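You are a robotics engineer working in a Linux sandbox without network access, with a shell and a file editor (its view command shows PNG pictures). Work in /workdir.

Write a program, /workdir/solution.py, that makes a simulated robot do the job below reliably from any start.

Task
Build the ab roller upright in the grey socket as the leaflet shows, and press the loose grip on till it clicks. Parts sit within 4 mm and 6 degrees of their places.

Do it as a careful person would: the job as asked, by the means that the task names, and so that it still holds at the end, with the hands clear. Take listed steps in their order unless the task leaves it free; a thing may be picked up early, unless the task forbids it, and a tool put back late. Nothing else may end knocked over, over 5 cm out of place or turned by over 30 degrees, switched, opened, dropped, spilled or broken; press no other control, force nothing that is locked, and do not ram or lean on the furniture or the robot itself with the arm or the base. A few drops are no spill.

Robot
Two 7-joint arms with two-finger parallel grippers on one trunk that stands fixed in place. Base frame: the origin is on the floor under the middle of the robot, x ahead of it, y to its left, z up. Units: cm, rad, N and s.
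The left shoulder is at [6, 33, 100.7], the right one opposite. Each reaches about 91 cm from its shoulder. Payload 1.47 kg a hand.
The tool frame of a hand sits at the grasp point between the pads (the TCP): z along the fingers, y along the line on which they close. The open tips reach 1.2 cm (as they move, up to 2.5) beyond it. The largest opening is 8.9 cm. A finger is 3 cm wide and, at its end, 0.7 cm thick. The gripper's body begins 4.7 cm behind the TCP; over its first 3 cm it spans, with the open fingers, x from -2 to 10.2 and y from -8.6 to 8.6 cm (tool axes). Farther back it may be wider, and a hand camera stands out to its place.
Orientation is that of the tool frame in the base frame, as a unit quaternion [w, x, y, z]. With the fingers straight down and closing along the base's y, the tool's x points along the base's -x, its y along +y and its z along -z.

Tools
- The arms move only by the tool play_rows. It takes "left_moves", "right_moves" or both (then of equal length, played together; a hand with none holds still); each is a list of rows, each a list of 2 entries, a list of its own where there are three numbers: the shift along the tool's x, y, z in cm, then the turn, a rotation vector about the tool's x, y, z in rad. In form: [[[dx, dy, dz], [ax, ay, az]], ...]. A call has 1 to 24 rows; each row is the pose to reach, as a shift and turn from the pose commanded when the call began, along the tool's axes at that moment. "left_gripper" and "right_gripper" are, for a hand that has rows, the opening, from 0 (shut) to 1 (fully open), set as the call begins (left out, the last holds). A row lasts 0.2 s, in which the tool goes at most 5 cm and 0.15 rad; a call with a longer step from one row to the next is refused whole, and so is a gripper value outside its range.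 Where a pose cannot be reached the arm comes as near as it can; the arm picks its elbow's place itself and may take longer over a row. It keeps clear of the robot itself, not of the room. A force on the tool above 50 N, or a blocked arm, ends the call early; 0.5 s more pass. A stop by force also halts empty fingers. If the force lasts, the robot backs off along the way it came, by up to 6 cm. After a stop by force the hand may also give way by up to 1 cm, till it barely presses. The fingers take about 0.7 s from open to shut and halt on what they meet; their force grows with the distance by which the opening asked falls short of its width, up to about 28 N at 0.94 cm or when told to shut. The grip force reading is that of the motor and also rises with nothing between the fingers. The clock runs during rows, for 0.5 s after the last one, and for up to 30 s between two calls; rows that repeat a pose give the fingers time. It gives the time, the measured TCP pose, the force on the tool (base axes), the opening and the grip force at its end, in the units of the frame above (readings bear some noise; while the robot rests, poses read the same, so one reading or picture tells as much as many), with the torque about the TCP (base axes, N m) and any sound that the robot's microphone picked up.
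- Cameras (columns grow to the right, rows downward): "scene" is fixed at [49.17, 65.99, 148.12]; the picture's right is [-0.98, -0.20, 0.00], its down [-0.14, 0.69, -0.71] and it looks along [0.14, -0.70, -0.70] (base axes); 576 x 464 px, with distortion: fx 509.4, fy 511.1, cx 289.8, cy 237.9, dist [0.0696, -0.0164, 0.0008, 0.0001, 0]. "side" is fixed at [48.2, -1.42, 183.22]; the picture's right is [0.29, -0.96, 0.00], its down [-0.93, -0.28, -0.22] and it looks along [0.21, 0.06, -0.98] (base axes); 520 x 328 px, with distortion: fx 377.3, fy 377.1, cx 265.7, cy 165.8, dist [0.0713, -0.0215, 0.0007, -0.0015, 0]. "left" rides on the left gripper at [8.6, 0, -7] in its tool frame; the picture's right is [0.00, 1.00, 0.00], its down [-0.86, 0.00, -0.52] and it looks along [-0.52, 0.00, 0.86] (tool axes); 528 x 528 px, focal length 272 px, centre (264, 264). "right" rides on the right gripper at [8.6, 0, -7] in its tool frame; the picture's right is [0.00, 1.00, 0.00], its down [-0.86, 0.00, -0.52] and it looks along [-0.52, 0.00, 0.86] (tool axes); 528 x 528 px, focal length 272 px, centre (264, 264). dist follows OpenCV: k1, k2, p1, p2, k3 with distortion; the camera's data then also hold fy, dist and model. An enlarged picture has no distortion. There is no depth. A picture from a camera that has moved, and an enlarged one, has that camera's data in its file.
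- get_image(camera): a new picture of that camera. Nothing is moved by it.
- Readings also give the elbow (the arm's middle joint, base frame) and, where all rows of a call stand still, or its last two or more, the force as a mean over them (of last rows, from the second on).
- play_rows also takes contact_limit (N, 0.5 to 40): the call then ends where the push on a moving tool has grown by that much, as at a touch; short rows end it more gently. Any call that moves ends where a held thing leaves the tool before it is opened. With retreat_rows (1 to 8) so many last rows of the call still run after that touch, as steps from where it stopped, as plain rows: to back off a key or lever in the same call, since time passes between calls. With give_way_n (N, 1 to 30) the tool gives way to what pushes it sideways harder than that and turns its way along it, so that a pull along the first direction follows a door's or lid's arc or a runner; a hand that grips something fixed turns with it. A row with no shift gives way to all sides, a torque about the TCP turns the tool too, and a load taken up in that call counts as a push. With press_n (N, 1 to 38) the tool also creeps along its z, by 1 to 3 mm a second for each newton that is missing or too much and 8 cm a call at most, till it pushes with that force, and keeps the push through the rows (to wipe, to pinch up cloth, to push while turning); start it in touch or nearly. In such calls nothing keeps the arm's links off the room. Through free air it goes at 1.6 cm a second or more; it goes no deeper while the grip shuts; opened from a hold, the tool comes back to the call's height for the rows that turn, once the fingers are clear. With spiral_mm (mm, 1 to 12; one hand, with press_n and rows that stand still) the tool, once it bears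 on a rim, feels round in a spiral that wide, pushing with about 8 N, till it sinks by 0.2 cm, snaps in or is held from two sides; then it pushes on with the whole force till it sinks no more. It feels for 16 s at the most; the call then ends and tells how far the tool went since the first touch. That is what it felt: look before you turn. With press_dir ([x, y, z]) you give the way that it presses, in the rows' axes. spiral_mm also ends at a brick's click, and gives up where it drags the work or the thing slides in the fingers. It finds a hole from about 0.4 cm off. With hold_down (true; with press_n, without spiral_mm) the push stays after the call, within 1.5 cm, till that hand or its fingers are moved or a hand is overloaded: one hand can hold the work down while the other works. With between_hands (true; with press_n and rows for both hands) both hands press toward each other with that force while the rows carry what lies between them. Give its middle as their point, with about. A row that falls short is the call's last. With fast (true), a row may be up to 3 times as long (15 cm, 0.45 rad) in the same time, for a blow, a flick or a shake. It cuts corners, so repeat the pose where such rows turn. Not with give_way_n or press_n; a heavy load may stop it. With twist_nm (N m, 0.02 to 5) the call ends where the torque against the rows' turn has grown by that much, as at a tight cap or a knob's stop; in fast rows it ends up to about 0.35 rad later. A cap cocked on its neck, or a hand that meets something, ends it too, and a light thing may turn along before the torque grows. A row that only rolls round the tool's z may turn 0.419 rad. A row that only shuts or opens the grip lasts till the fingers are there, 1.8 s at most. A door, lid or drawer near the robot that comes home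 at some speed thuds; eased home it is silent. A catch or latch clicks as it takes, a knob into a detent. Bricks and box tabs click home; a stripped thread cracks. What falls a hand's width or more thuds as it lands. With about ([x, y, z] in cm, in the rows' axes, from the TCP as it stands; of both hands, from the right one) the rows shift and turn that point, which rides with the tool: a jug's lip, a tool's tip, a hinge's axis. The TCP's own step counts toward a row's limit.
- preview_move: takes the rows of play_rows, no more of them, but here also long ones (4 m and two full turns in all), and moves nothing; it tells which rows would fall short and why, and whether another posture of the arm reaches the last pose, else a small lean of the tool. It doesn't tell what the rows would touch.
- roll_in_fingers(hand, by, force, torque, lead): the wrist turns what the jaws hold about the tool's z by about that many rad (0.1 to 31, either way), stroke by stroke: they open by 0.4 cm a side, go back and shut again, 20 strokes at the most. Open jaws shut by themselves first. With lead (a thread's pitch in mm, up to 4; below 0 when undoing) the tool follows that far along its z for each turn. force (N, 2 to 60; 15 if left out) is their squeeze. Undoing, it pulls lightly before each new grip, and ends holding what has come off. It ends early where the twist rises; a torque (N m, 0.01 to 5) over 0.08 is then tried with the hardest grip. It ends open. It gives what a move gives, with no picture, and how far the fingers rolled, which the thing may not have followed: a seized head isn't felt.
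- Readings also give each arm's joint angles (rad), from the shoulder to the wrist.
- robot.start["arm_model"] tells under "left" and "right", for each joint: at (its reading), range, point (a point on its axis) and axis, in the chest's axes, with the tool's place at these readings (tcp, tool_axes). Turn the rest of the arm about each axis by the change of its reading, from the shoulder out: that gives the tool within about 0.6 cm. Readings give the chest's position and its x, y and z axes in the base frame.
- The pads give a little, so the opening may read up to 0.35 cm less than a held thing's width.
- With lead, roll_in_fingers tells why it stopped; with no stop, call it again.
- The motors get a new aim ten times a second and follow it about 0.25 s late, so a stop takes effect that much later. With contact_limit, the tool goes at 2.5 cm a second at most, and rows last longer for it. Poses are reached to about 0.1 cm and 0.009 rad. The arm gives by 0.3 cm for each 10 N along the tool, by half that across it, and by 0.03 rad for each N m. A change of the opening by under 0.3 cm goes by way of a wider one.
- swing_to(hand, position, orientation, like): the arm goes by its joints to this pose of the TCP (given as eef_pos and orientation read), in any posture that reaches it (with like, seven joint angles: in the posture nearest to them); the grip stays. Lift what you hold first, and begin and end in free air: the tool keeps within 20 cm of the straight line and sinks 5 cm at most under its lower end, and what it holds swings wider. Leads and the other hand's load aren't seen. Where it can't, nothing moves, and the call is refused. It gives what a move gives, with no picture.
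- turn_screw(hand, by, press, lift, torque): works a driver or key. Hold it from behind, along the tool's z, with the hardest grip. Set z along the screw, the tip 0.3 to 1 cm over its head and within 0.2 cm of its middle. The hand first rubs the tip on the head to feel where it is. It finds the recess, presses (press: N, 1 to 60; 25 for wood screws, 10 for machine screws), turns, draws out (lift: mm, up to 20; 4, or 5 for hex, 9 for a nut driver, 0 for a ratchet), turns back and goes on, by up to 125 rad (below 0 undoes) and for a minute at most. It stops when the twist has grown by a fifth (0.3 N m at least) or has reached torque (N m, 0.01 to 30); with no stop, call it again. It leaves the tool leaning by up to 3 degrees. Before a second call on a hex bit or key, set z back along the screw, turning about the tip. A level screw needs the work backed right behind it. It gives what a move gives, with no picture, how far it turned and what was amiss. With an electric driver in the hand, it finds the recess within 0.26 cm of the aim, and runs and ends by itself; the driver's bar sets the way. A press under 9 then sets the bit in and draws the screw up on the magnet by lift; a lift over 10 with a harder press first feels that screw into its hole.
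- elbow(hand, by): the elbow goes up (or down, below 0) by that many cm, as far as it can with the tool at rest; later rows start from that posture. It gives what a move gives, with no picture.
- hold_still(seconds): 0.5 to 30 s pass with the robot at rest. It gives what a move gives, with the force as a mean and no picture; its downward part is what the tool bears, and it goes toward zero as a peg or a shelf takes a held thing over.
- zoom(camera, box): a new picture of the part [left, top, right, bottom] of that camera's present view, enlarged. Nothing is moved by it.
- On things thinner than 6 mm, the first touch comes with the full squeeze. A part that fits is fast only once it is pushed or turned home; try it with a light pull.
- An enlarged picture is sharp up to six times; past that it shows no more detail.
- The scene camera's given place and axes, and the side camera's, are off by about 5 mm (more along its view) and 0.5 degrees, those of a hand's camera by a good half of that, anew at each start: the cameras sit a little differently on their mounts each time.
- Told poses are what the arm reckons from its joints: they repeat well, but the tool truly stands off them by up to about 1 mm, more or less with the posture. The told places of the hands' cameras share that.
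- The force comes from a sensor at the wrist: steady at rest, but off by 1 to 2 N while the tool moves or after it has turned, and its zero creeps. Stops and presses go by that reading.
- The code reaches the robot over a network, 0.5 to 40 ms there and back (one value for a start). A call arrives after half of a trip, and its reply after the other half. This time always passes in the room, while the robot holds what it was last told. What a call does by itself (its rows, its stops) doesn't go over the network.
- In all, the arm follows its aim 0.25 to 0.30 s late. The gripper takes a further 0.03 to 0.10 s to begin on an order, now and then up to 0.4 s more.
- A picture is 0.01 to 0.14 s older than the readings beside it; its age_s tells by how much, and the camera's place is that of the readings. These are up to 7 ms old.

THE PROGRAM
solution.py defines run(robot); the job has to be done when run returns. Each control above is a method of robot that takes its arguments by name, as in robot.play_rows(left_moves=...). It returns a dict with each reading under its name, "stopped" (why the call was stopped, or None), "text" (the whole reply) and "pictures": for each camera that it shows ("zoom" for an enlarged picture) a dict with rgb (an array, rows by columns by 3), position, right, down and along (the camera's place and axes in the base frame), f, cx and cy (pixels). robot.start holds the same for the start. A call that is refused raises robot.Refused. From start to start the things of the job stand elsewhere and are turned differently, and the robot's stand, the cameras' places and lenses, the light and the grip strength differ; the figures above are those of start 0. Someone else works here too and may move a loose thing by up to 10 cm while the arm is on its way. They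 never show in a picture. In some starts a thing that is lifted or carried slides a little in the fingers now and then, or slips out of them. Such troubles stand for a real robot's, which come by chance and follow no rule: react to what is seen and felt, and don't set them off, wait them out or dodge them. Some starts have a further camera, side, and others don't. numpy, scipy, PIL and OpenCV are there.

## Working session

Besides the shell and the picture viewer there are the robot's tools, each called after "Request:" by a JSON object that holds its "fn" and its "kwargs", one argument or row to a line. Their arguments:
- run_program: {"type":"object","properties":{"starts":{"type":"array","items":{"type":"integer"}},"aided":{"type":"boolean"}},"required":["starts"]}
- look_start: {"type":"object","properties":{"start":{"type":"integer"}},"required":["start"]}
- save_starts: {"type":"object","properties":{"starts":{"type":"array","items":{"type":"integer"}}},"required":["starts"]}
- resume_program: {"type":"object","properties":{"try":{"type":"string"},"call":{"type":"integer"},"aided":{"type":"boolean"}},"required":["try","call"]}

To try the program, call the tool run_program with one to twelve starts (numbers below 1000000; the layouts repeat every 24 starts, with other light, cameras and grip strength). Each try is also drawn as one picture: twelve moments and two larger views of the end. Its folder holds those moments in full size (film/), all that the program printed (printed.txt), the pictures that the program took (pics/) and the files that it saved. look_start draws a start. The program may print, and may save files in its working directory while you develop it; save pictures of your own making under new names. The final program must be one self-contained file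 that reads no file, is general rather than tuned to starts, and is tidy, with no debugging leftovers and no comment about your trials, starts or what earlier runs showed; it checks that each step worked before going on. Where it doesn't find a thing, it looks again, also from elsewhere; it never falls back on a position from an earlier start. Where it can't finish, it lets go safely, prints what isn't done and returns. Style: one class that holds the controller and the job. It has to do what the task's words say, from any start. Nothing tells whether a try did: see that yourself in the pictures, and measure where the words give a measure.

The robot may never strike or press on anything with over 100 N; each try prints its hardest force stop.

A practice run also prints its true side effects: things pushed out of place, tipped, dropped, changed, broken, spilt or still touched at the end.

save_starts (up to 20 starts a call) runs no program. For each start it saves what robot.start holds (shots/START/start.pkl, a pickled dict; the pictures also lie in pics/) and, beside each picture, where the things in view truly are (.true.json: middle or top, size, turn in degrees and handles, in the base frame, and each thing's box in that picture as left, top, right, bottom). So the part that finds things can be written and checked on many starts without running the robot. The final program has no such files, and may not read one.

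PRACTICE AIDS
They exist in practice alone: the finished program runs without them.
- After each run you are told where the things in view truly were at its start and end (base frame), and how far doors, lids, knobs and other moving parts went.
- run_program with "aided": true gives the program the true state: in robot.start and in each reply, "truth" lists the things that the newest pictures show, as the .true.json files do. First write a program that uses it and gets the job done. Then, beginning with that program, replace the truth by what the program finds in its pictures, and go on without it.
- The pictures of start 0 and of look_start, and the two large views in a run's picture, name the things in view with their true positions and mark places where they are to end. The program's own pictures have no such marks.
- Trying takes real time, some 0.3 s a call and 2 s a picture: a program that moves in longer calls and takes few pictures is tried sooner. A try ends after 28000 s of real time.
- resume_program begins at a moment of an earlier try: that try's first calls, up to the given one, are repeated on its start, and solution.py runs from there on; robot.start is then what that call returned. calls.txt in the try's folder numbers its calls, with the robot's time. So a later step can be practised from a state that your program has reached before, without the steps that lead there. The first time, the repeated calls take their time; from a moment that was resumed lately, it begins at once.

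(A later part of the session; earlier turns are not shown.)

```bash
cd /workdir; sed -n 1,480p dev/main.py
```

```text
"""Builds the ab roller in its socket: axle, ring, two wheels, ring, and the loose grip.

Lengths are in cm and angles in rad. A pose is a 4 x 4 matrix. A part's frame has its origin in
the middle of the face that is lowest in the finished roller, its z along the axle and, for a
wheel, its x along a spoke. The hands work leaning forward with the camera on top, so that the
axle passes in front of the gripper and the camera looks down on what the fingers hold.
"""
from contextlib import suppress
from itertools import chain, product
from types import SimpleNamespace as Bag

import cv2
import numpy as np
from numpy.linalg import inv, norm
from scipy.spatial import cKDTree
from scipy.spatial.transform import Rotation

UP = np.array([0.0, 0.0, 1.0])
LEVEL = 1 - UP
SIDE = {"left": 1, "right": -1}
OTHER = {"left": "right", "right": "left"}
TABLE = Bag(z=74.0, front=48.0, middle=70.0, back=89.0, right=-66.0, left=55.0)   # up to the leaflet
WIDEST = 8.9

# The parts. A profile is the (radius, height) polygon of what shows the part's colour.
GRIP_PROFILE = [(0, 0), (2.08, 0), (2.08, 0.4), (1.49, 0.4), (1.49, 10.1), (1.2, 10.5), (0, 10.5)]
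KINDS = {
    "socket": Bag(colour="grey", height=5.0, size=2.7, profile=[(0, 0), (2.7, 0), (2.7, 5), (0, 5)]),
    "axle": Bag(colour="red", height=10.5, size=6.0, width=1.6, opening=5.0,
                profile=[(r, 10.5 - z) for r, z in reversed(GRIP_PROFILE)]),
    "ring": Bag(colour="yellow", height=1.0, size=2.0, width=3.8, opening=5.2,
                profile=[(1.0, 0), (1.85, 0), (1.9, 0.05), (1.9, 0.95), (1.85, 1), (1.0, 1),
                         (0.85, 0.85), (0.85, 0.15)]),
    "wheel": Bag(colour="blue", height=3.0, size=8.0, width=1.7, opening=3.6),
    "grip": Bag(colour="red", height=10.5, size=6.0, width=3.0, opening=6.0, profile=GRIP_PROFILE),
}
STEPS = ("axle", "ring", "wheel", "wheel", "ring", "grip")
DISCS = ("ring", "wheel")
AXLE_LENGTH = 26.1
PLATE_HEIGHT = 1.5
SPOKE_PITCH = 2 * np.pi / 5
ROD_BOX = np.array([[(-0.75, -0.75, 10.7), (0.75, 0.75, AXLE_LENGTH)]])
SOCKET_BOX = np.array([[(-2.4, -2.4, -1), (2.4, 2.4, 5)]])
TRIES, SEARCHES = 14, 3     # for each step

# The hand camera as drawn (columns: right, down, along, place), and the edges of one wide open
# finger that it sees in outline (start, end, outward), in the tool frame.
MOUNT = np.array([[0, -0.8561, -0.5168, 8.6], [1, 0, 0, 0], [0, -0.5168, 0.8561, -7.0], [0, 0, 0, 1]])
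CAMERA_LEAN = 0.543
FINGER_EDGES = np.array([[(1.61, 5.12, -0.1), (1.61, 5.12, 0.6), (0, 1, 0)],
                         [(-0.95, 4.435, 1.025), (1.05, 4.435, 1.025), (0, -1, 1)],
                         [(-1.41, 4.436, -2.2), (-1.41, 4.436, 0.5), (-1, -1, 0)],
                         [(1.44, 4.7, 1.115), (1.44, 5.0, 1.115), (0, 0, 1)],
                         [(0.84, 5.796, -2.2), (0.84, 5.796, -0.8), (0, 1, 0)]])


# ---------------------------------------------------------------- poses

def unit(v):
    v = np.asarray(v, float)
    return v / np.maximum(norm(v, axis=-1, keepdims=True), 1e-9)


def rotation(vector):
    return cv2.Rodrigues(np.asarray(vector, float))[0]


def rotation_vector(matrix):
    return Rotation.from_matrix(matrix[:3, :3]).as_rotvec()


def wrap(angle, period=2 * np.pi):
    return (angle + period / 2) % period - period / 2


def heading(angle):
    angle = np.asarray(angle, float)
    return np.stack([np.cos(angle), np.sin(angle), 0 * angle], -1)


def azimuth(v):
    return np.arctan2(v[1], v[0])


def make_pose(at, axes=np.eye(3)):
    pose = np.eye(4)
    pose[:3, :3], pose[:3, 3] = axes, at
    return pose


def carry(pose, points):
    return np.asarray(points, float) @ pose[:3, :3].T + pose[:3, 3]


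def shifted(pose, by):
    return make_pose(pose[:3, 3] + by, pose[:3, :3])


def turned(pose, vector, about):
    spin = rotation(vector)
    return make_pose(about + spin @ (pose[:3, 3] - about), spin @ pose[:3, :3])


def distance(a, b):
    return norm(a[:3, 3] - b[:3, 3])


def slant(pose):
    """The angle between a pose's z and straight up."""
    return np.arccos(np.clip(pose[2, 2], -1, 1))


def leaning(toward, lean):
    """Tool axes, camera on top, with the fingers leaning from straight down toward an azimuth."""
    z = heading(toward) * np.sin(lean) - UP * np.cos(lean)
    x = heading(toward) * np.cos(lean) + UP * np.sin(lean)
    return np.c_[x, np.cross(z, x), z]


def between(poses, step, turn=0.11):
    """Poses along straight legs through the given ones, without the first."""
    out = []
    for a, b in zip(poses, poses[1:]):
        shift, spin = b[:3, 3] - a[:3, 3], rotation_vector(inv(a) @ b)
        count = int(np.ceil(max(norm(shift) / step, norm(spin) / turn, 1)))
        out += [make_pose(a[:3, 3] + shift * s, a[:3, :3] @ rotation(spin * s))
                for s in np.arange(1, count + 1) / count]
    return out


# ---------------------------------------------------------------- arm and shapes

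def forward(arm, joints):
    """The tool's pose, and a point and the axis of each joint."""
    link, points, axes = make_pose(arm.base), [], []
    for point, axis, angle in zip(arm.point, arm.axis, joints - arm.at):
        points.append(carry(link, point))
        axes.append(link[:3, :3] @ axis)
        spin = rotation(axis * angle)
        link = link @ make_pose(point - spin @ point, spin)
    return link @ arm.tool, np.array(points), np.array(axes)


def inverse(arm, pose, joints=None):
    """Joint angles for a pose, near the given ones or else with the elbow up; None if out of reach."""
    tidy_rounds = 25 if joints is None else 0
    joints = np.array([0, 0.2, 0, 2.0, 0, 0.3, 0] if joints is None else joints, float)
    for i in range(tidy_rounds + 20):
        tool, points, axes = forward(arm, joints)
        error = np.r_[(pose - tool)[:3, 3] / 30, rotation_vector(pose[:3, :3] @ tool[:3, :3].T)]
        if i >= tidy_rounds and norm(error) < 2e-3:
            return joints
        jacobian = np.r_[np.cross(axes, tool[:3, 3] - points).T / 30, axes.T]
        solve = jacobian.T @ inv(jacobian @ jacobian.T + 1e-3 * np.eye(6))
        change = solve @ error
        if i < tidy_rounds:
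            change -= (np.eye(7) - solve @ jacobian) @ (joints * [0, 0, 0.4, 0, 0.1, 0, 0])
        change *= min(1, 0.4 / (np.abs(change).max() + 1e-9))
        joints = np.clip(joints + change, arm.range[:, 0] + 0.06, arm.range[:, 1] - 0.06)
    return None


def next_posture(arm, pose, joints):
    """Joint angles for a pose close by, with the elbow as far up as a swing that keeps to the line can bring it."""
    tidy = inverse(arm, pose)
    for share in () if tidy is None else (1, 0.5, 0.25, 0):
        posture = inverse(arm, pose, joints + share * (tidy - joints))
        if posture is not None:
            start, half, end = (forward(arm, angles)[0] for angles in np.linspace(joints, posture, 3))
            if distance(half, (start + end) / 2) < 0.8 and np.abs(posture - joints).max() < 0.8:
                return posture
    return None


def plan_swings(arm, way, joints):
    """Short swings (pose, joint angles) along straight legs; none if the arm cannot follow them."""
    swings = []
    for pose in between(way, 7.0, 0.25):
        joints = next_posture(arm, pose, joints)
        if joints is None:
            return []
        swings.append((pose, joints))
    return swings


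def suits_rows(postures):
    """Rows wind the joints up where the wrist turns far, or is straight while the upper arm is upright."""
    postures = np.linspace(postures[:-1], postures[1:], 3).reshape(-1, 7)
    return (np.ptp(postures[:, 2::2], axis=0).max() < 0.7
            and np.hypot(postures[:, 1] / 0.25, (postures[:, 5] + 0.15) / 0.6).min() > 1)


def fingertip(opening):
    """How far the fingertips reach beyond the grasp point."""
    return np.sqrt(5.5 ** 2 - (opening / 2 - 0.9) ** 2) - 3.05


def hand_boxes(opening):
    """The hand as boxes (low corner, high corner) in the tool frame; the first two are the pads."""
    finger = np.array([[(-1.5, 0, -4.1), (1.5, 0.7, 0)], [(-0.8, 0.2, -5.2), (0.8, 1.4, -0.9)],
                       [(-1.3, 0.2, -7.5), (1.3, 3.0, -4.4)], [(-0.7, 3.0, -10), (0.7, 5.1, -5.9)]])
    finger += (0, opening / 2, fingertip(opening))
    both = np.stack([finger, np.sort(finger * (1, -1, 1), axis=1)], 1).reshape(-1, 2, 3)
    body = [[(-2.5, -5.1, -8.4), (2.5, 5.1, -4.8)], [(-3.8, -5.3, -19), (3.8, 5.3, -8.4)],
            [(-5.6, -2.2, -12.1), (-3.2, 2.2, -8.4)], [(7.5, -1.4, -10), (9.8, 1.4, -6.8)],
            [(3.0, -1.4, -13), (10.9, 1.4, -8.4)]]
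    return np.concatenate([both, body])


def box_corners(boxes):
    return np.concatenate([boxes[:, pick, (0, 1, 2)] for pick in product((0, 1), repeat=3)])


def box_distance(boxes, points):
    """The least distance from any of the points to any of the boxes, below 0 inside."""
    if len(points) == 0:
        return np.inf
    out = np.maximum(boxes[:, None, 0] - points, points - boxes[:, None, 1])
    return (norm(out.clip(0), axis=-1) + out.max(-1).clip(None, 0)).min()


def behind_boxes(boxes, eye, points):
    """Which points the boxes hide from the eye."""
    way = points - eye
    way[np.abs(way) < 1e-9] = 1e-9
    ends = (boxes[:, :, None] + np.array([-0.12, 0.12])[:, None, None] - eye) / way
    enter, leave = ends.min(1).max(-1), ends.max(1).min(-1)
    return ((enter < leave) & (enter < 1) & (enter > 0)).any(0)


def segment_distance(a, b, points):
    along = ((points - a) @ (b - a) / ((b - a) @ (b - a))).clip(0, 1)
    return norm(points - a - along[:, None] * (b - a), axis=1)


def over_table(point):
    return TABLE.front - 3 < point[0] < TABLE.back + 6 and TABLE.right < point[1] < TABLE.left


def headroom(points):
    """The least room between the points and the table or the leaflet that slopes up behind it."""
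    above = points[:, 2] - TABLE.z
    return np.minimum(above, (above + TABLE.back - points[:, 0]) / np.sqrt(2)).min()


def block(low, high):
    """Points that fill a box."""
    return np.array(list(product(*(np.linspace(a, b, int((b - a) / 0.8) + 2) for a, b in zip(low, high)))))


def tube(radius, low, high):
    """Points on an upright cylinder."""
    rim = radius * heading(np.linspace(0, 2 * np.pi, int(radius * 10) + 4, endpoint=False))
    return np.concatenate([rim + z * UP for z in np.linspace(low, high, int((high - low) / 0.8) + 2)])


SURFACES = {
    "socket": np.r_[tube(2.7, 0, 5), tube(1.6, 4.9, 5), block((-7, -6, -PLATE_HEIGHT), (7, 6, 0))],
    "rest": np.r_[block((-10, -3, 0.5), (10, 3, 0.6)), block((-9.6, -2.5, 1), (-8.2, 2.5, 3.5)),
                  block((8.2, -2.5, 1), (9.6, 2.5, 3.5))],
    "axle": np.r_[tube(1.5, 0, 10), tube(2.1, 10.1, 10.5), tube(0.8, 10.5, AXLE_LENGTH)],
    "ring": np.r_[tube(1.9, 0, 1), tube(0.9, 0, 1)],
    "wheel": np.concatenate([tube(8, 0, 3), tube(6.5, 0, 3), tube(1.9, 0, 3)] + [
        block((1.9, -0.45, 0.4), (6.5, 0.45, 2.6)) @ rotation(UP * SPOKE_PITCH * i).T for i in range(5)]),
    "grip": np.r_[tube(2.1, 0, 0.4), tube(1.5, 0.4, 10.5), tube(0.6, 10.4, 10.5)],
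}


def surface(part):
    return carry(part.pose, SURFACES[part.kind])


def flipped(part):
    """The part's pose, turned end over end about the middle of its colour."""
    return part.pose @ make_pose(KINDS[part.kind].height * UP, np.diag([1, -1, -1]))


def middle(part):
    """The middle of what shows the part's colour."""
    return carry(part.pose, UP * KINDS[part.kind].height / 2)


def same_part(a, b):
    """Whether two sightings are too close together to be two parts."""
    return KINDS[a.kind].colour == KINDS[b.kind].colour and norm(middle(a) - middle(b)) < 1.4 * KINDS[a.kind].size


# ---------------------------------------------------------------- pictures

def make_view(picture, pose, gain):
    """A picture with its camera's pose and a mask for each colour of the job."""
    rgb = cv2.GaussianBlur(picture["rgb"] * np.float32(gain / 255), (0, 0), 0.7)
    hue, saturation, value = cv2.split(cv2.cvtColor(rgb, cv2.COLOR_RGB2HSV))
    value = value / np.percentile(value, 85)
    yellow = (hue > 39) & (hue < 66) & (saturation > 0.52) & (value > 0.2)
    wood = (hue > 20) & (hue < 48) & (saturation > 0.27) & (value > 0.2) & ~yellow
    masks = {"red": ((hue < 15) | (hue > 340)) & (saturation > 0.42) & (value > 0.18),
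             "blue": (hue > 205) & (hue < 250) & (saturation > 0.4) & (value > 0.22),
             "yellow": yellow, "wood": wood, "grey": (value < 0.6) & ~wood, "black": value < 0.4}
    return Bag(rgb=rgb, masks=masks, pose=pose, eye=pose[:3, 3], f=picture["f"],
               centre=np.array([picture["cx"], picture["cy"]]) - 0.5, screens=[])


def project(view, points):
    local = (points - view.pose[:3, 3]) @ view.pose[:3, :3]
    return view.centre + view.f * local[..., :2] / np.maximum(local[..., 2:], 0.1)


def on_level(view, pixels, z):
    """Where the rays of the pixels meet the height z."""
    flat = (np.asarray(pixels, float) - view.centre) / view.f
    rays = np.concatenate([flat, np.ones_like(flat[..., :1])], -1) @ view.pose[:3, :3].T
    return view.eye + rays * (z - view.eye[2]) / np.minimum(rays[..., 2:], -1e-3)


def sample(image, pixels):
    pixels = pixels.astype(np.float32)
    return cv2.remap(image, pixels[..., 0], pixels[..., 1], cv2.INTER_LINEAR, borderMode=cv2.BORDER_REPLICATE)


def shows(view, colour, pixels):
    return sample(view.masks[colour].view(np.uint8), pixels) > 0


def visible(view, points):
    """Which points lie in the picture and are not known to be hidden."""
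    pixels = project(view, points)
    seen = ((pixels > 4) & (pixels < np.array(view.rgb.shape[1::-1]) - 5)).all(-1)
    for to_tool, boxes in view.screens:
        seen &= ~behind_boxes(boxes, carry(to_tool, view.eye), carry(to_tool, points))
    return seen


def patches(view, mask, z, least):
    """The patches of a mask, laid on the height z, that cover at least so many cm2 of the table."""
    mask = cv2.morphologyEx(mask.view(np.uint8), cv2.MORPH_OPEN, np.ones((3, 3), np.uint8))
    count, labels, stats, _ = cv2.connectedComponentsWithStats(mask)
    for i in range(1, count):
        if stats[i, cv2.CC_STAT_AREA] > 25:
            points = on_level(view, np.argwhere(labels == i)[:, ::-1], z)
            depth = (points - view.eye) @ view.pose[:3, 2]
            area = (depth ** 3).sum() / (view.eye[2] - z) / view.f ** 2
            if area > least and over_table(points.mean(0)):
                yield points


def lengthwise(patch):
    return np.r_[np.linalg.eigh(np.cov(patch[:, :2].T))[1][:, 1], 0]


def edge_normals(points, tangents, outward, eye):
    normals = unit(np.cross(tangents, eye - points))
    return normals * np.sign((normals * outward).sum(-1, keepdims=True))


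def revolved_outline(profile, eye, glossy):
    """Points and outward normals on the outline of a profile turned about z, as the eye sees it.

    A glossy wall loses its colour at a grazing view, so its edge is left out.
    """
    profile = np.array(profile, float)
    sides = np.roll(profile, -1, 0) - profile
    faces = unit(np.c_[sides[:, 1], -sides[:, 0]])
    around = heading(np.linspace(0, 2 * np.pi, 60, endpoint=False))
    points, normals = [], []
    for i, (radius, z) in enumerate(profile):
        if radius > 0:
            rim = radius * around + z * UP
            a, b = (face[0] * around + face[1] * UP for face in (faces[i - 1], faces[i]))
            facing_a, facing_b = (((eye - rim) * face).sum(1, keepdims=True) for face in (a, b))
            edge = (facing_a * facing_b < 0)[:, 0]
            if glossy:
                grazing = np.maximum(facing_a, facing_b)[:, 0] / norm(eye - rim, axis=1)
                wall = np.where(facing_a[:, 0] > 0, norm(sides[i - 1]), norm(sides[i]))
                edge &= (grazing > 0.5) | (grazing * wall < 0.05)
            points.append(rim[edge])
            normals.append(unit(a * np.abs(facing_b) + b * np.abs(facing_a))[edge])
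        count = int(abs(sides[i, 1]) / 0.2)
        if count:
            cosine = (radius - faces[i, 1] * (eye[2] - z) / faces[i, 0]) / max(norm(eye[:2]), 1e-6)
            if abs(cosine) < 1:
                line = profile[i] + sides[i] * ((np.arange(count) + 0.5) / count)[:, None]
                for out in heading(azimuth(eye) + np.arccos(cosine) * np.array([-1, 1])):
                    points.append(line[:, :1] * out + line[:, 1:] * UP)
                    normals.append(np.tile(faces[i, 0] * out + faces[i, 1] * UP, (count, 1)))
    points, normals = np.concatenate(points), np.concatenate(normals)
    size = profile.max(0) + 0.2
    solid = np.zeros((size[::-1] * 100).astype(int), np.uint8)
    cv2.fillPoly(solid, [np.round((profile + (0, 0.1)) * 100).astype(np.int32)], 1)
    steps = np.linspace(-1, 1, 121)[:, None] * np.hypot(2 * size[0], size[1])
    rays = (points + 0.04 * normals)[:, None] + steps * unit(eye - points)[:, None]
    free = ~sample(solid, np.stack([norm(rays[..., :2], axis=-1), rays[..., 2] + 0.1], -1) * 100).any(1)
    return points[free], normals[free]


def outline(kind, eye):
    """The outline of a part's colour, or of the open fingers, in its own frame."""
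    if kind == "fingers":
        edges = np.repeat(np.r_[FINGER_EDGES, FINGER_EDGES * (1, -1, 1)], 12, axis=0)
        along = edges[:, 1] - edges[:, 0]
        points = edges[:, 0] + along * np.tile(np.linspace(0, 1, 12), 10)[:, None]
        return points, edge_normals(points, along, edges[:, 2], eye)
    if kind == "wheel":
        angles = np.linspace(0, 2 * np.pi, 150, endpoint=False)
        rim, hub = heading(angles), heading(angles[np.abs(wrap(angles, SPOKE_PITCH)) > 0.35][::3])
        hub, face = hub[hub @ eye < 1.9], UP * np.sign(eye[2] - 1.5)
        points, out = np.r_[7.4 * rim + 1.3 * face, 1.9 * hub + 1.47 * face] + 1.5 * UP, np.r_[rim, hub]
        return points, edge_normals(points, np.cross(UP, out), out, eye)
    points, normals = revolved_outline(KINDS[kind].profile, eye, glossy=kind == "ring")
    if kind == "axle":
        free = ~behind_boxes(ROD_BOX, eye, points)
        return points[free], normals[free]
    return points, normals


def find_edges(view, colour, points, normals, reach):
    """How far along each normal the colour ends, whether it does, and the pixels in a cm there."""
    pixels = project(view, points)
    way = (project(view, points + 0.01 * normals) - pixels) / 0.01
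    scale = np.maximum(norm(way, axis=1), 1e-3)
    way /= scale[:, None]
    span = int(np.clip(reach * np.median(scale), 3, 200)) + 2
    steps = np.arange(-span, span + 1)
    inside = shows(view, colour, pixels[:, None] + steps[:, None] * way[:, None])
    ends = inside[:, :-3] & inside[:, 1:-2] & ~inside[:, 2:-1] & ~inside[:, 3:]
    places = steps[1:-2] + 0.5
    best = places[np.where(ends, np.abs(places), np.inf).argmin(1)]
    strip = sample(view.rgb, pixels[:, None] + (best[:, None] + np.arange(-3, 4))[..., None] * way[:, None])
    if colour not in ("black", "grey"):
        strip -= strip.mean(-1, keepdims=True)
    contrast = strip[:, 0] - strip[:, -1]
    share = np.einsum("nkc,nc->nk", strip - strip[:, -1:], contrast) / ((contrast ** 2).sum(1)[:, None] + 1e-6)
    best = best + np.clip(share.clip(0, 1).sum(1) - 3.5, -2, 2)
    return best / scale, ends.any(1), scale


def fit(views, kind, pose, shift=3.0, turn=0.5, frame=None, reach=1.0):
    """Fits an outline to the pictures, beginning at a pose.

    shift and turn tell how far off that pose may be, along and about the axes of frame (if left
    out: the base's axes, at the part's middle). The result's support is the share of the outline
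    that was found, in the picture that agrees least.
    """
    colour = "black" if kind == "fingers" else KINDS[kind].colour
    if frame is None:
        frame = make_pose(middle(Bag(kind=kind, pose=pose)))
    prior = np.zeros((6, 6))
    prior[:3, :3], prior[3:, 3:] = (frame[:3, :3] / np.square(s) @ frame[:3, :3].T for s in (shift, turn))
    pivot, total = frame[:3, 3], np.zeros(6)
    for search in np.geomspace(reach, 0.12, 10):
        rows, tried = [], []
        for i, view in enumerate(views):
            points, normals = outline(kind, carry(inv(pose), view.eye))
            points, normals = carry(pose, points), normals @ pose[:3, :3].T
            seen = visible(view, points)
            points, normals = points[seen], normals[seen]
            tried.append(len(points))
            if len(points):
                offset, found, scale = find_edges(view, colour, points, normals, search)
                rows += list(np.c_[normals, np.cross(points - pivot, normals), offset,
                                   np.hypot(0.5 / scale, 0.015), np.full(len(points), i)][found])
        if len(rows) < 12:
            return Bag(kind=kind, pose=pose, support=0.0)
        rows = np.array(rows)
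        jacobian, (offset, noise, source) = rows[:, :6], rows[:, 6:].T
        width, change = np.maximum(2 * noise, search / 3), np.zeros(6)
        for _ in range(5):
            weight = 0.25 / (width ** 2 + (offset - jacobian @ change) ** 2)
            change = np.linalg.solve(jacobian.T @ (jacobian * weight[:, None]) + prior,
                                     jacobian.T @ (weight * offset) - prior @ total)
        total += change
        pose, pivot = shifted(turned(pose, change[3:], pivot), change[:3]), pivot + change[:3]
    agrees = np.abs(offset - jacobian @ change) < np.maximum(3 * noise, 0.1)
    support = min((agrees[source == i].sum() / n for i, n in enumerate(tried) if n >= 20), default=0.0)
    return Bag(kind=kind, pose=pose, support=support)


def spun(part, angle):
    """The part, turned about its own axis."""
    return Bag(kind=part.kind, pose=part.pose @ make_pose(0, rotation(UP * angle)), support=part.support)
```

```bash
cd /workdir; sed -n 480,960p dev/main.py
```

```text
    return Bag(kind=part.kind, pose=part.pose @ make_pose(0, rotation(UP * angle)), support=part.support)


def with_spokes(view, wheel):
    """A wheel that lies alone, turned the least way that lays its x along a spoke."""
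    angles = np.radians(np.arange(360))
    points = carry(wheel.pose, np.linspace(3, 5.6, 6)[:, None, None] * heading(angles) + 1.5 * UP)
    blue = shows(view, "blue", project(view, points))
    return spun(wheel, np.angle((blue * np.exp(5j * angles)).sum()) / 5)


def with_upper_spokes(view, wheel, below):
    """The same for a wheel on the stack, seen along the axle; below is the part that it lies on."""
    angles, radii = np.radians(np.arange(0, 360, 0.5)), np.linspace(3, 5.1, 6)[:, None]
    points = carry(wheel.pose, radii[..., None] * heading(angles) + 2.6 * UP)
    blue = shows(view, "blue", project(view, points))
    telling = visible(view, points.reshape(-1, 3)).reshape(blue.shape)

    def spokes(angle):
        return np.abs(radii * np.sin(wrap(angles - angle, SPOKE_PITCH))) < 0.45

    if below.kind == "wheel":
        telling &= ~spokes(azimuth((inv(wheel.pose) @ below.pose)[:3, 0]))
    turns = np.radians(np.arange(-36, 36, 0.5))
    return spun(wheel, max(turns, key=lambda angle: (spokes(angle) == blue)[telling].sum() - abs(angle)))


def fit_disc(views, kind, at, floor):
    """Fits a ring or wheel that is seen toward a place: flat at the floor's height, or else however it lies."""
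    height, size = KINDS[kind].height, KINDS[kind].size

    def guess(tilt, toward):
        axes = rotation(tilt * heading(toward))
        level = floor + size * np.sin(tilt) + height / 2 * np.cos(tilt)
        centre = on_level(views[0], project(views[0], at), level)
        return make_pose(centre - axes[:, 2] * height / 2, axes)

    best = fit(views, kind, guess(0, 0), (3, 3, 0.001), 0.0001, reach=size / 4)
    slanted = [guess(tilt, toward) for tilt, toward in product((0.4, 0.9, 1.4), np.arange(6) * np.pi / 3)]
    for pose in [make_pose(at - UP * height / 2)] + slanted:
        if best.support > 0.85:
            break
        part = fit(views, kind, pose, reach=1 + size / 6)
        rests = -1 < surface(part)[:, 2].min() - floor < 4
        edge_on = kind == "wheel" and abs(unit(views[0].eye - middle(part)) @ part.pose[:3, 2]) < 0.25
        if part.support > best.support + 0.08 and rests and not edge_on:
            best = part
    if slant(best.pose) > np.pi / 2:
        best.pose = flipped(best)
    return with_spokes(views[0], best) if kind == "wheel" else best


def lying_pose(at, direction):
    """The pose of a red grip that lies level with its middle at a place."""
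    return make_pose(at - 5.25 * direction, np.c_[-UP, np.cross(UP, direction), direction])


def rod_contrast(view, axle):
    """How much the picture differs along the axle's steel rod from what lies beside it."""
    line = carry(axle.pose, np.linspace(12, AXLE_LENGTH - 1, 24)[:, None] * UP)
    across = unit(np.cross(axle.pose[:3, 2], view.eye - line))
    offsets = np.array([-1.5, 1.5, -0.5, -0.25, 0, 0.25, 0.5])[:, None, None]
    strip = sample(view.rgb, project(view, line + offsets * across))
    difference = np.minimum(norm(strip[2:] - strip[0], axis=-1), norm(strip[2:] - strip[1], axis=-1))
    return np.median(difference.max(0) / (norm(strip[:2], axis=-1).mean(0) + 0.01))


def find_plates(view):
    """The socket's rough pose, with its x along the length of the plate, for each wooden plate in a view."""
    top = TABLE.z + PLATE_HEIGHT
    for points in patches(view, view.masks["wood"], top, 70):
        centre, sides, angle = cv2.minAreaRect(points[:, :2].astype(np.float32))
        if 10 < min(sides) and max(sides) < 17.5:
            length = np.radians(angle) + (np.pi / 2 if sides[0] < sides[1] else 0)
            yield make_pose((*centre, top), rotation(UP * (wrap(length + np.pi / 2, np.pi) - np.pi / 2)))


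def fit_red(view, points, floor):
    """Fits a grip, standing on either end or lying either way round, to a red patch."""
    centre, length = points.mean(0), lengthwise(points)
    away = unit((centre - view.eye) * LEVEL)
    nearest = centre + away * ((points - centre) @ away).min()
    standing = Bag(kind="grip", pose=make_pose(on_level(view, project(view, nearest), floor) + 2 * away))
    guesses = [fit([view], "grip", pose, (2, 2, 0.2), 0.02) for pose in (standing.pose, flipped(standing))]
    guesses += [fit([view], "grip", lying_pose(centre, way), (2, 2, 1), (0.1, 0.1, 0.3))
                for way in (length, -length)]
    return max(guesses, key=lambda guess: guess.support)


def find_parts(view, region, floor, with_axle):
    """All parts that lie at about the floor's height in a region of a picture; two discs may touch."""
    parts = []
    for kind, least in (("ring", 2.0), ("wheel", 25)):
        level = floor + 0.8 * KINDS[kind].height
        for points in patches(view, view.masks[KINDS[kind].colour] & region, level, least):
            centre, radius = cv2.minEnclosingCircle(points[:, :2].astype(np.float32))
            spare = radius / KINDS[kind].size - 1
            ends = (0,) if spare < 0.25 else (0, -spare, spare) if spare < 1.4 else ()
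            parts += [fit_disc([view], kind, (*centre, level) + end * KINDS[kind].size * lengthwise(points), floor)
                      for end in ends]
    for points in patches(view, view.masks["red"] & region, floor + 2.5, 7):
        grip = fit_red(view, points, floor)
        axle = Bag(kind="axle", pose=flipped(grip), support=grip.support)
        parts.append(axle if with_axle and slant(grip.pose) > 0.7 and rod_contrast(view, axle) > 0.2 else grip)
    for part in parts:
        edge = carry(part.pose, outline(part.kind, carry(inv(part.pose), view.eye))[0])
        part.support *= min(1, visible(view, edge).sum() / (0.8 * len(edge) + 1))
        part.floor = floor
    return [part for part in parts if over_table(middle(part))]


def silhouette(view, clouds):
    """The region of a picture that the clouds of points take up, with a margin."""
    region = np.zeros(view.rgb.shape[:2], np.uint8)
    for points in clouds:
        pixels = project(view, points).clip(-5000, 5000).astype(np.int32)
        cv2.fillConvexPoly(region, cv2.convexHull(pixels), 1)
    return cv2.dilate(region, np.ones((15, 15), np.uint8)) > 0


# ---------------------------------------------------------------- the job

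class RollerBuilder:
    """Drives the robot through the leaflet's steps. What goes wrong raises RuntimeError and is tried again."""

    def __init__(self, robot):
        self.robot = robot
        self.troubles = (RuntimeError, robot.Refused)
        self.readings = dict(robot.start)
        self.arms, self.cameras = {}, {}
        for hand in SIDE:
            model, picture = robot.start["arm_model"][hand], robot.start["pictures"][hand]
            self.arms[hand] = Bag(base=robot.start["chest position"], at=np.array(model["at"]),
                                  point=np.array(model["point"]), axis=unit(model["axis"]),
                                  range=np.array(model["range"]),
                                  tool=make_pose(model["tcp"], np.array(model["tool_axes"]).T))
            self.cameras[hand] = Bag(mount=MOUNT, gain=np.ones(3), width=picture["rgb"].shape[1],
                                     f=picture["f"], centre=np.array([picture["cx"], picture["cy"]]))
        self.sockets = {}        # the socket's pose as each hand has measured it
        self.fixtures = {}       # the socket on its plate, and the axle's rest
        self.screens = []        # what hides things from the cameras, besides the hands
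        self.stack = []          # the parts that are built in
        self.loose = []          # the other parts, where they were last seen
        self.held = None         # the part in a hand, with its pose in the tool frame
        self.bringer = None      # the hand that may have left a part at the socket, not yet checked
        self.misses = []         # the tool's poses at which taking a part has failed in this step
        self.vain_searches = 0
        self.clicked = False

    # ------------------------------------------------------------ readings and plain moves

    def take_in(self, reply):
        """Keeps a reply's readings and listens for the grip's click."""
        self.readings.update(reply)
        self.clicked |= any(sound in str(reply.get("heard")) for sound in ("snap", "click"))
        return reply

    def tool(self, hand):
        w, x, y, z = self.readings[hand + "_orientation"]
        return make_pose(self.readings[hand + "_eef_pos"], Rotation.from_quat([x, y, z, w]).as_matrix())

    def opening(self, hand):
        return float(np.clip(self.readings[hand + "_grip_width"], 0, WIDEST))

    def laden(self, hand):
        return self.held is not None and self.held.hand == hand

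    def joints(self, hand):
        return np.array(self.readings[hand + "_joint angles"])

    def bearing(self, hand, point):
        """The azimuth from the hand's shoulder to a point."""
        return azimuth(np.asarray(point) - self.arms[hand].base - self.arms[hand].point[0])

    def swivelled(self, hand, pose, by):
        """A pose of the tool, shifted and turned along with the arm."""
        goal = shifted(pose, by)
        return turned(goal, UP * (self.bearing(hand, goal[:3, 3]) - self.bearing(hand, pose[:3, 3])), goal[:3, 3])

    def squared(self, hand, pose):
        """A pose of the tool, turned into the upright plane through its arm."""
        toward = self.bearing(hand, pose[:3, 3])
        return make_pose(pose[:3, 3], leaning(toward, np.arctan2(pose[:3, 2] @ heading(toward), -pose[2, 2])))

    def move(self, hand, *poses, step=2.5, limit=None):
        """Takes the tool along straight legs, a step a row, or until it feels a push of limit newtons.

        Returns why it was stopped, or None.
        """
        path, options = between([self.tool(hand), *poses], step), {}
        if limit is None:
            path.append(path[-1])
        else:
            options["contact_limit"] = limit
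        for chunk in np.array_split(np.array(path), -(-len(path) // 24)):
            rows = [[row[:3, 3].tolist(), rotation_vector(row).tolist()] for row in inv(self.tool(hand)) @ chunk]
            reply = self.take_in(self.robot.play_rows(**{hand + "_moves": rows}, **options))
            if reply["stopped"]:
                return reply["stopped"]
        return None

    def set_fingers(self, hand, opening):
        rows = [[[0, 0, 0], [0, 0, 0]]] * 4
        self.take_in(self.robot.play_rows(**{hand + "_moves": rows, hand + "_gripper": opening / WIDEST}))

    # ------------------------------------------------------------ keeping clear

    def built_wheels(self):
        return [part for part in self.stack if part.kind == "wheel"]

    def obstacles(self, without=None):
        parts = [part for part in (*self.fixtures.values(), *self.stack, *self.loose) if part is not without]
        return np.concatenate([surface(part) for part in parts] + [[(TABLE.back, 0, TABLE.z)]])

    def hand_clearance(self, pose, opening, points):
        """The room between the hand and the points or, for all but the fingertips, the table."""
        boxes = hand_boxes(opening)
        local = carry(inv(pose), points)
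        near = local[(np.abs(local - (2.5, 0, -8)) < (11.5, 12, 14)).all(1)]
        return min(3.0, box_distance(boxes, near), headroom(carry(pose, box_corners(boxes[4:]))))

    def arm_clearance(self, hand, joints, points):
        """The room between the wrist and forearm and the points or the table."""
        tool, at, axes = forward(self.arms[hand], joints)
        flange, wrist = carry(tool, [(0, 0, -20), (0, 0, -24.7)])
        room = np.inf
        for a, b, radius in ((flange, wrist, 4.5), (wrist, at[5], 5.0), (at[5], at[3], 5.5),
                             (at[5] - 4.5 * axes[5], at[5] + 4.5 * axes[5], 5.0)):
            line = np.linspace(a, b, 8)
            to_table = np.hypot((TABLE.front - line[:, 0]).clip(0), (line[:, 2] - TABLE.z).clip(0))
            room = min(room, np.r_[to_table, segment_distance(a, b, points)].min() - radius)
        return room

    def reaches(self, hand, pose, opening, points, room):
        """Whether the arm can hold the tool at a pose with so much room."""
        if self.hand_clearance(pose, opening, points) < room:
            return False
        joints = inverse(self.arms[hand], pose)
        return joints is not None and joints[3] > 0.6 and self.arm_clearance(hand, joints, points) > room

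    def find_way(self, hand, goal, width, preferred):
        """The first way to a pose that is clear for the arm, the hand and what it holds."""
        arm, start, points = self.arms[hand], self.tool(hand), self.obstacles()
        tree = cKDTree(points)

        def room(pose):
            least = self.hand_clearance(pose, width, points)
            if self.laden(hand):
                load = carry(pose, surface(self.held))
                least = min(least, tree.query(load, distance_upper_bound=4)[0].min(), headroom(load))
            return least

        def passable(way, widening, slack):
            if any(room(pose) < min(2.0, *(least + widening * distance(pose, end) for end, least in ends))
                   for pose in between(way, 2.0)):
                return False
            postures = np.array([joints for _, joints in plan_swings(arm, way, self.joints(hand))])
            if len(postures) == 0 or any(self.arm_clearance(hand, joints, points) < 0 for joints in postures):
                return False
            tidy = inverse(arm, goal)
            elbow_out = np.abs(postures[:, 2]).max() - max(abs(tidy[2]), abs(self.joints(hand)[2]))
            return max(elbow_out, np.abs(postures[-1] - tidy).max()) < slack

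        def retreats(pose):
            return [shifted(pose, by) for by in (0, 8 * UP, 16 * UP, (-6, 10 * SIDE[hand], 3), -12 * pose[:3, 2])]

        ends = [(end, room(end) - 0.2) for end in (start, goal)]
        ways, detours = [*preferred, [goal]], []
        for z in max(start[2, 3], goal[2, 3]) + np.array([0, 4, 8, 14, 22]):
            a, b = (shifted(pose, UP * (z - pose[2, 3])) for pose in (start, goal))
            ways += [[a, goal], [b, goal], [a, b, goal], [a, self.squared(hand, a), self.squared(hand, b), b, goal]]
        for a, b in product(retreats(start), retreats(goal)):
            ways.append([a, self.home(hand), b, goal])
            detours.append([a, self.squared(hand, a), self.home(hand), self.squared(hand, b), b, goal])
        for slack, widening, way in product((0.5, np.inf), (0.15, 0), ways + detours):
            if passable([start, *way], widening, slack):
                return way
        raise RuntimeError(f"the {hand} hand has no clear way")

    def travel(self, hand, goal, opening=None, preferred=()):
        """Takes the hand, with what it holds, to a pose by a clear way."""
        way = self.find_way(hand, goal, opening or self.opening(hand), preferred)
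        if opening and abs(opening - self.opening(hand)) > 0.2:
            self.set_fingers(hand, opening)
        for pose in way:
            if pose is goal or norm(self.tool(hand) - pose) > 0.2:
                self.unwind(hand)
                stopped = self.go_straight(hand, pose)
                if self.laden(hand):
                    self.check_hold()
                if stopped or distance(self.tool(hand), pose) > 1.5:
                    raise RuntimeError(f"the {hand} hand did not arrive ({stopped or 'it fell short'})")
        self.unwind(hand)

    def go_straight(self, hand, goal):
        """Goes one leg through free air. Returns why it was stopped, or None."""
        swings = plan_swings(self.arms[hand], [self.tool(hand), goal], self.joints(hand))
        if not swings or suits_rows([self.joints(hand), *(joints for _, joints in swings)]):
            return self.move(hand, goal, step=2.0 if self.laden(hand) else 3.0)
        return next(filter(None, (self.swing(hand, *swing) for swing in swings)), None)

    def swing(self, hand, pose, joints):
        x, y, z, w = Rotation.from_matrix(pose[:3, :3]).as_quat().tolist()
        reply = self.robot.swing_to(hand=hand, position=pose[:3, 3].tolist(), orientation=[w, x, y, z],
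                                    like=joints.tolist())
        return self.take_in(reply)["stopped"]

    def unwind(self, hand):
        """Undoes the joints' drift toward their ends, in swings that leave the tool where it is."""
        pose = self.tool(hand)
        for _ in range(8):
            joints = self.joints(hand)
            better = next_posture(self.arms[hand], pose, joints)
            if better is None or np.abs(better - joints).max() < 0.25:
                return
            if self.swing(hand, pose, better) or np.abs(self.joints(hand) - joints).max() < 0.1:
                return

    def home(self, hand):
        """Where the hand waits, with a view of its half of the table."""
        return make_pose((44, 29 * SIDE[hand], TABLE.z + 33), leaning(-0.1 * SIDE[hand], 0.66))

    def swing_home(self, hand):
        """Takes a hand that is in free air home, with its elbow up."""
        self.swing(hand, self.home(hand), inverse(self.arms[hand], self.home(hand)))

    def go_home(self, hand):
        """Takes an empty hand home from anywhere, and opens it."""
        home = self.home(hand)
        try:
            if distance(self.tool(hand), home) > 1:
                self.travel(hand, home)
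        except RuntimeError:
            tool = self.tool(hand)
            self.move(hand, shifted(tool, UP * max(home[2, 3] + 12 - tool[2, 3], 1)), step=0.5, limit=8)
            if self.tool(hand)[2, 3] < home[2, 3] + 8:
                raise
            self.swing_home(hand)
        if np.abs(inverse(self.arms[hand], home) - self.joints(hand)).max() > 0.35:
            self.swing_home(hand)
        if self.opening(hand) < WIDEST - 0.2:
            self.set_fingers(hand, WIDEST)

    # ------------------------------------------------------------ looking

    def picture(self, hand):
        return self.take_in(self.robot.get_image(camera=hand))["pictures"][hand]

    def look(self, hand, part=None):
        """A view from the hand's camera; enlarged to a part, if one is given."""
        camera = self.cameras[hand]
        pose = self.tool(hand) @ camera.mount
        picture = None
        if part:
            ball = middle(part) + (KINDS[part.kind].size + 2) * unit(list(product((-1, 0, 1), repeat=3)))
            pixels = project(Bag(pose=pose, f=camera.f, centre=camera.centre), ball).clip(0, camera.width)
            side = int(max(np.ptp(pixels, axis=0).max(), camera.width / 5))
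            corner = ((pixels.min(0) + pixels.max(0) - side) / 2).clip(0, camera.width - side).astype(int)
            if side < 0.85 * camera.width:
                reply = self.robot.zoom(camera=hand, box=np.r_[corner, corner + side].tolist())
                picture = self.take_in(reply)["pictures"]["zoom"]
        view = make_view(picture or self.picture(hand), pose, camera.gain)
        view.screens = self.screens + [(inv(self.tool(h)), hand_boxes(self.opening(h))[:-2]) for h in SIDE]
        return view

    def aim_camera(self, hand, at, away, slope, toward=None):
        """Brings the camera to look at a point, along an azimuth and sloping from straight down."""
        points = self.obstacles()
        overhang = [surface(wheel) for wheel in self.built_wheels() if wheel.pose[2, 3] > at[2]]
        toward = self.bearing(hand, at) if toward is None else toward
        changes = ((0, 0), (4, 0), (0, 0.25), (4, -0.2), (9, 0), (4, 0.5), (14, 0.2), (6, 0.75))
        for aside, (farther, flatter) in product((0, -0.6, -1.2, 0.6, 1.2), changes):
            sight = leaning(toward + aside * SIDE[hand], slope + flatter)[:, 2]
            eye = at - (away + farther) * sight
            facing = self.bearing(hand, eye)
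            axes = leaning(facing, np.arctan2(sight @ heading(facing), -sight[2]) + CAMERA_LEAN - 0.2)
            pose = make_pose(eye - axes @ MOUNT[:3, 3], axes)
            if (all(segment_distance(eye, at, wheel).min() > 1.5 for wheel in overhang)
                    and self.reaches(hand, pose, WIDEST, points, 2.0)):
                self.travel(hand, pose, WIDEST)
                return
        raise RuntimeError(f"the {hand} camera finds no place to look from")

    def calibrate(self, hand):
        """Finds the camera's colour cast on the table, and its true seat from the open fingers."""
        camera = self.cameras[hand]
        for ahead, aside in ((16, 4), (10, 12), (20, -6), (24, 14)):
            self.travel(hand, shifted(self.home(hand), (ahead, aside * SIDE[hand], -4)), WIDEST)
            picture = self.picture(hand)
            pixels = picture["rgb"][100:300:4, ::4].reshape(-1, 3).astype(float)
            light = pixels.min(1)
            low, high = np.percentile(light, (45, 85))
            table = np.median(pixels[(light >= low) & (light <= high)], axis=0)
            camera.gain = table.mean() / table
            fingers = fit([make_view(picture, MOUNT, camera.gain)], "fingers", np.eye(4), 0.3, 0.003, MOUNT, 0.9)
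            if fingers.support > 0.8:
                camera.mount = inv(fingers.pose) @ MOUNT
                return
        raise RuntimeError(f"the {hand} camera does not show the fingers")

    def loose_parts(self, view):
        """The parts in a view that are not yet built in: on the table, or fallen onto what is built."""
        parts = find_parts(view, ~silhouette(view, map(surface, self.stack)), TABLE.z, not self.stack)
        for top in (self.built_wheels() or self.stack[1:])[-1:]:
            around = silhouette(view, [carry(top.pose, tube(13, 0, 14))])
            floor = top.pose[2, 3] + (2.8 if top.kind == "wheel" else -6)    # on a ring, a wheel hangs aslant
            parts += [part for part in find_parts(view, around, floor, False)
                      if "wheel" in (part.kind, top.kind) and part.support > (0.6 if part.kind == "wheel" else 0.45)
                      and 2 < norm((middle(part) - middle(top)) * LEVEL) < 9]
        return parts

    def note(self, parts):
        """Adds parts to the known ones; of two sightings of one part the better one stays."""
        kept = []
        for part in sorted(self.loose + parts, key=lambda part: -part.support):
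            if not any(same_part(part, other) for other in kept):
                kept.append(part)
        self.loose = kept

    def survey(self):
        """Looks over the table afresh, with both hands at home."""
        for hand in SIDE:
            self.go_home(hand)
        self.loose = []
        self.note([part for hand in SIDE for part in self.loose_parts(self.look(hand))])

    def search(self):
        """Views of the table, and of the built-in wheels, from one more place after another."""
        aims = [(hand, np.array([x, y * SIDE[hand] - 5, TABLE.z]), 38, 0.15)
                for (x, y), hand in product(((62, 12), (78, 16), (60, 44), (78, 44)), ("right", "left"))]
        aims[2:2] = [(hand, middle(wheel) + 4 * UP, 28, 0.6) for wheel in self.built_wheels()[-1:] for hand in SIDE]
        for hand, *aim in aims:
            self.go_home(OTHER[hand])
            with suppress(RuntimeError):
                self.aim_camera(hand, *aim)
                yield self.look(hand)

    def find_socket(self, views):
        """Finds the socket on its plate, and lets each hand measure it from close above."""
        plate = next((plate for view in chain(views, self.search()) for plate in find_plates(view)), None)
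        if plate is None:
            raise RuntimeError("the socket is nowhere to be seen")
        self.fixtures["socket"] = Bag(kind="socket", pose=plate)
        for hand in SIDE:
            self.go_home(OTHER[hand])
            for away, slope in ((17, 0.05), (21, 0.2), (25, 0.35)):
                self.aim_camera(hand, carry(plate, 5 * UP), away, slope)
                view = self.look(hand)
                socket = fit([view], "socket", next(find_plates(view), plate), (2, 2, 0.1), 0.001)
                socket = fit([self.look(hand, socket)], "socket", socket.pose, (1, 1, 0.1), 0.001, reach=0.4)
                if socket.support > 0.7:
                    break
            else:
                raise RuntimeError("the socket could not be measured")
            self.sockets[hand], self.fixtures["socket"] = socket.pose, socket
        self.screens = [(inv(socket.pose), SOCKET_BOX)]

    def locate(self, kind):
        """Finds the nearest loose part of a kind that a hand can take, and returns the plan for it."""
        self.survey()
        tried = []
        for view in chain([None], self.search()):
            if view:
                self.note(self.loose_parts(view))
            sightings = [part for part in self.loose if part.kind == kind and part.support > 0.1
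                         and sum(same_part(part, other) for other in tried) < 2]
            sightings.sort(key=lambda part: (part.support < 0.5, self.misses_at(middle(part)) // 2,
                                             distance(part.pose, self.sockets["left"])))
            for sighting in sightings:
                tried.append(sighting)
                with suppress(RuntimeError):
                    return self.plan_grasp(self.measure(sighting), built_in=False)
        self.vain_searches += 1
        raise RuntimeError(f"no loose {kind} is to be seen where a hand can take it")

    def measure(self, sighting):
        """Looks closely at a sighted part, from two sides."""
        kind, size = sighting.kind, KINDS[sighting.kind].size
        hand = "left" if middle(sighting)[1] > 0 else "right"
        self.go_home(OTHER[hand])
        self.aim_camera(hand, middle(sighting), 19 + size, 0.0)
```

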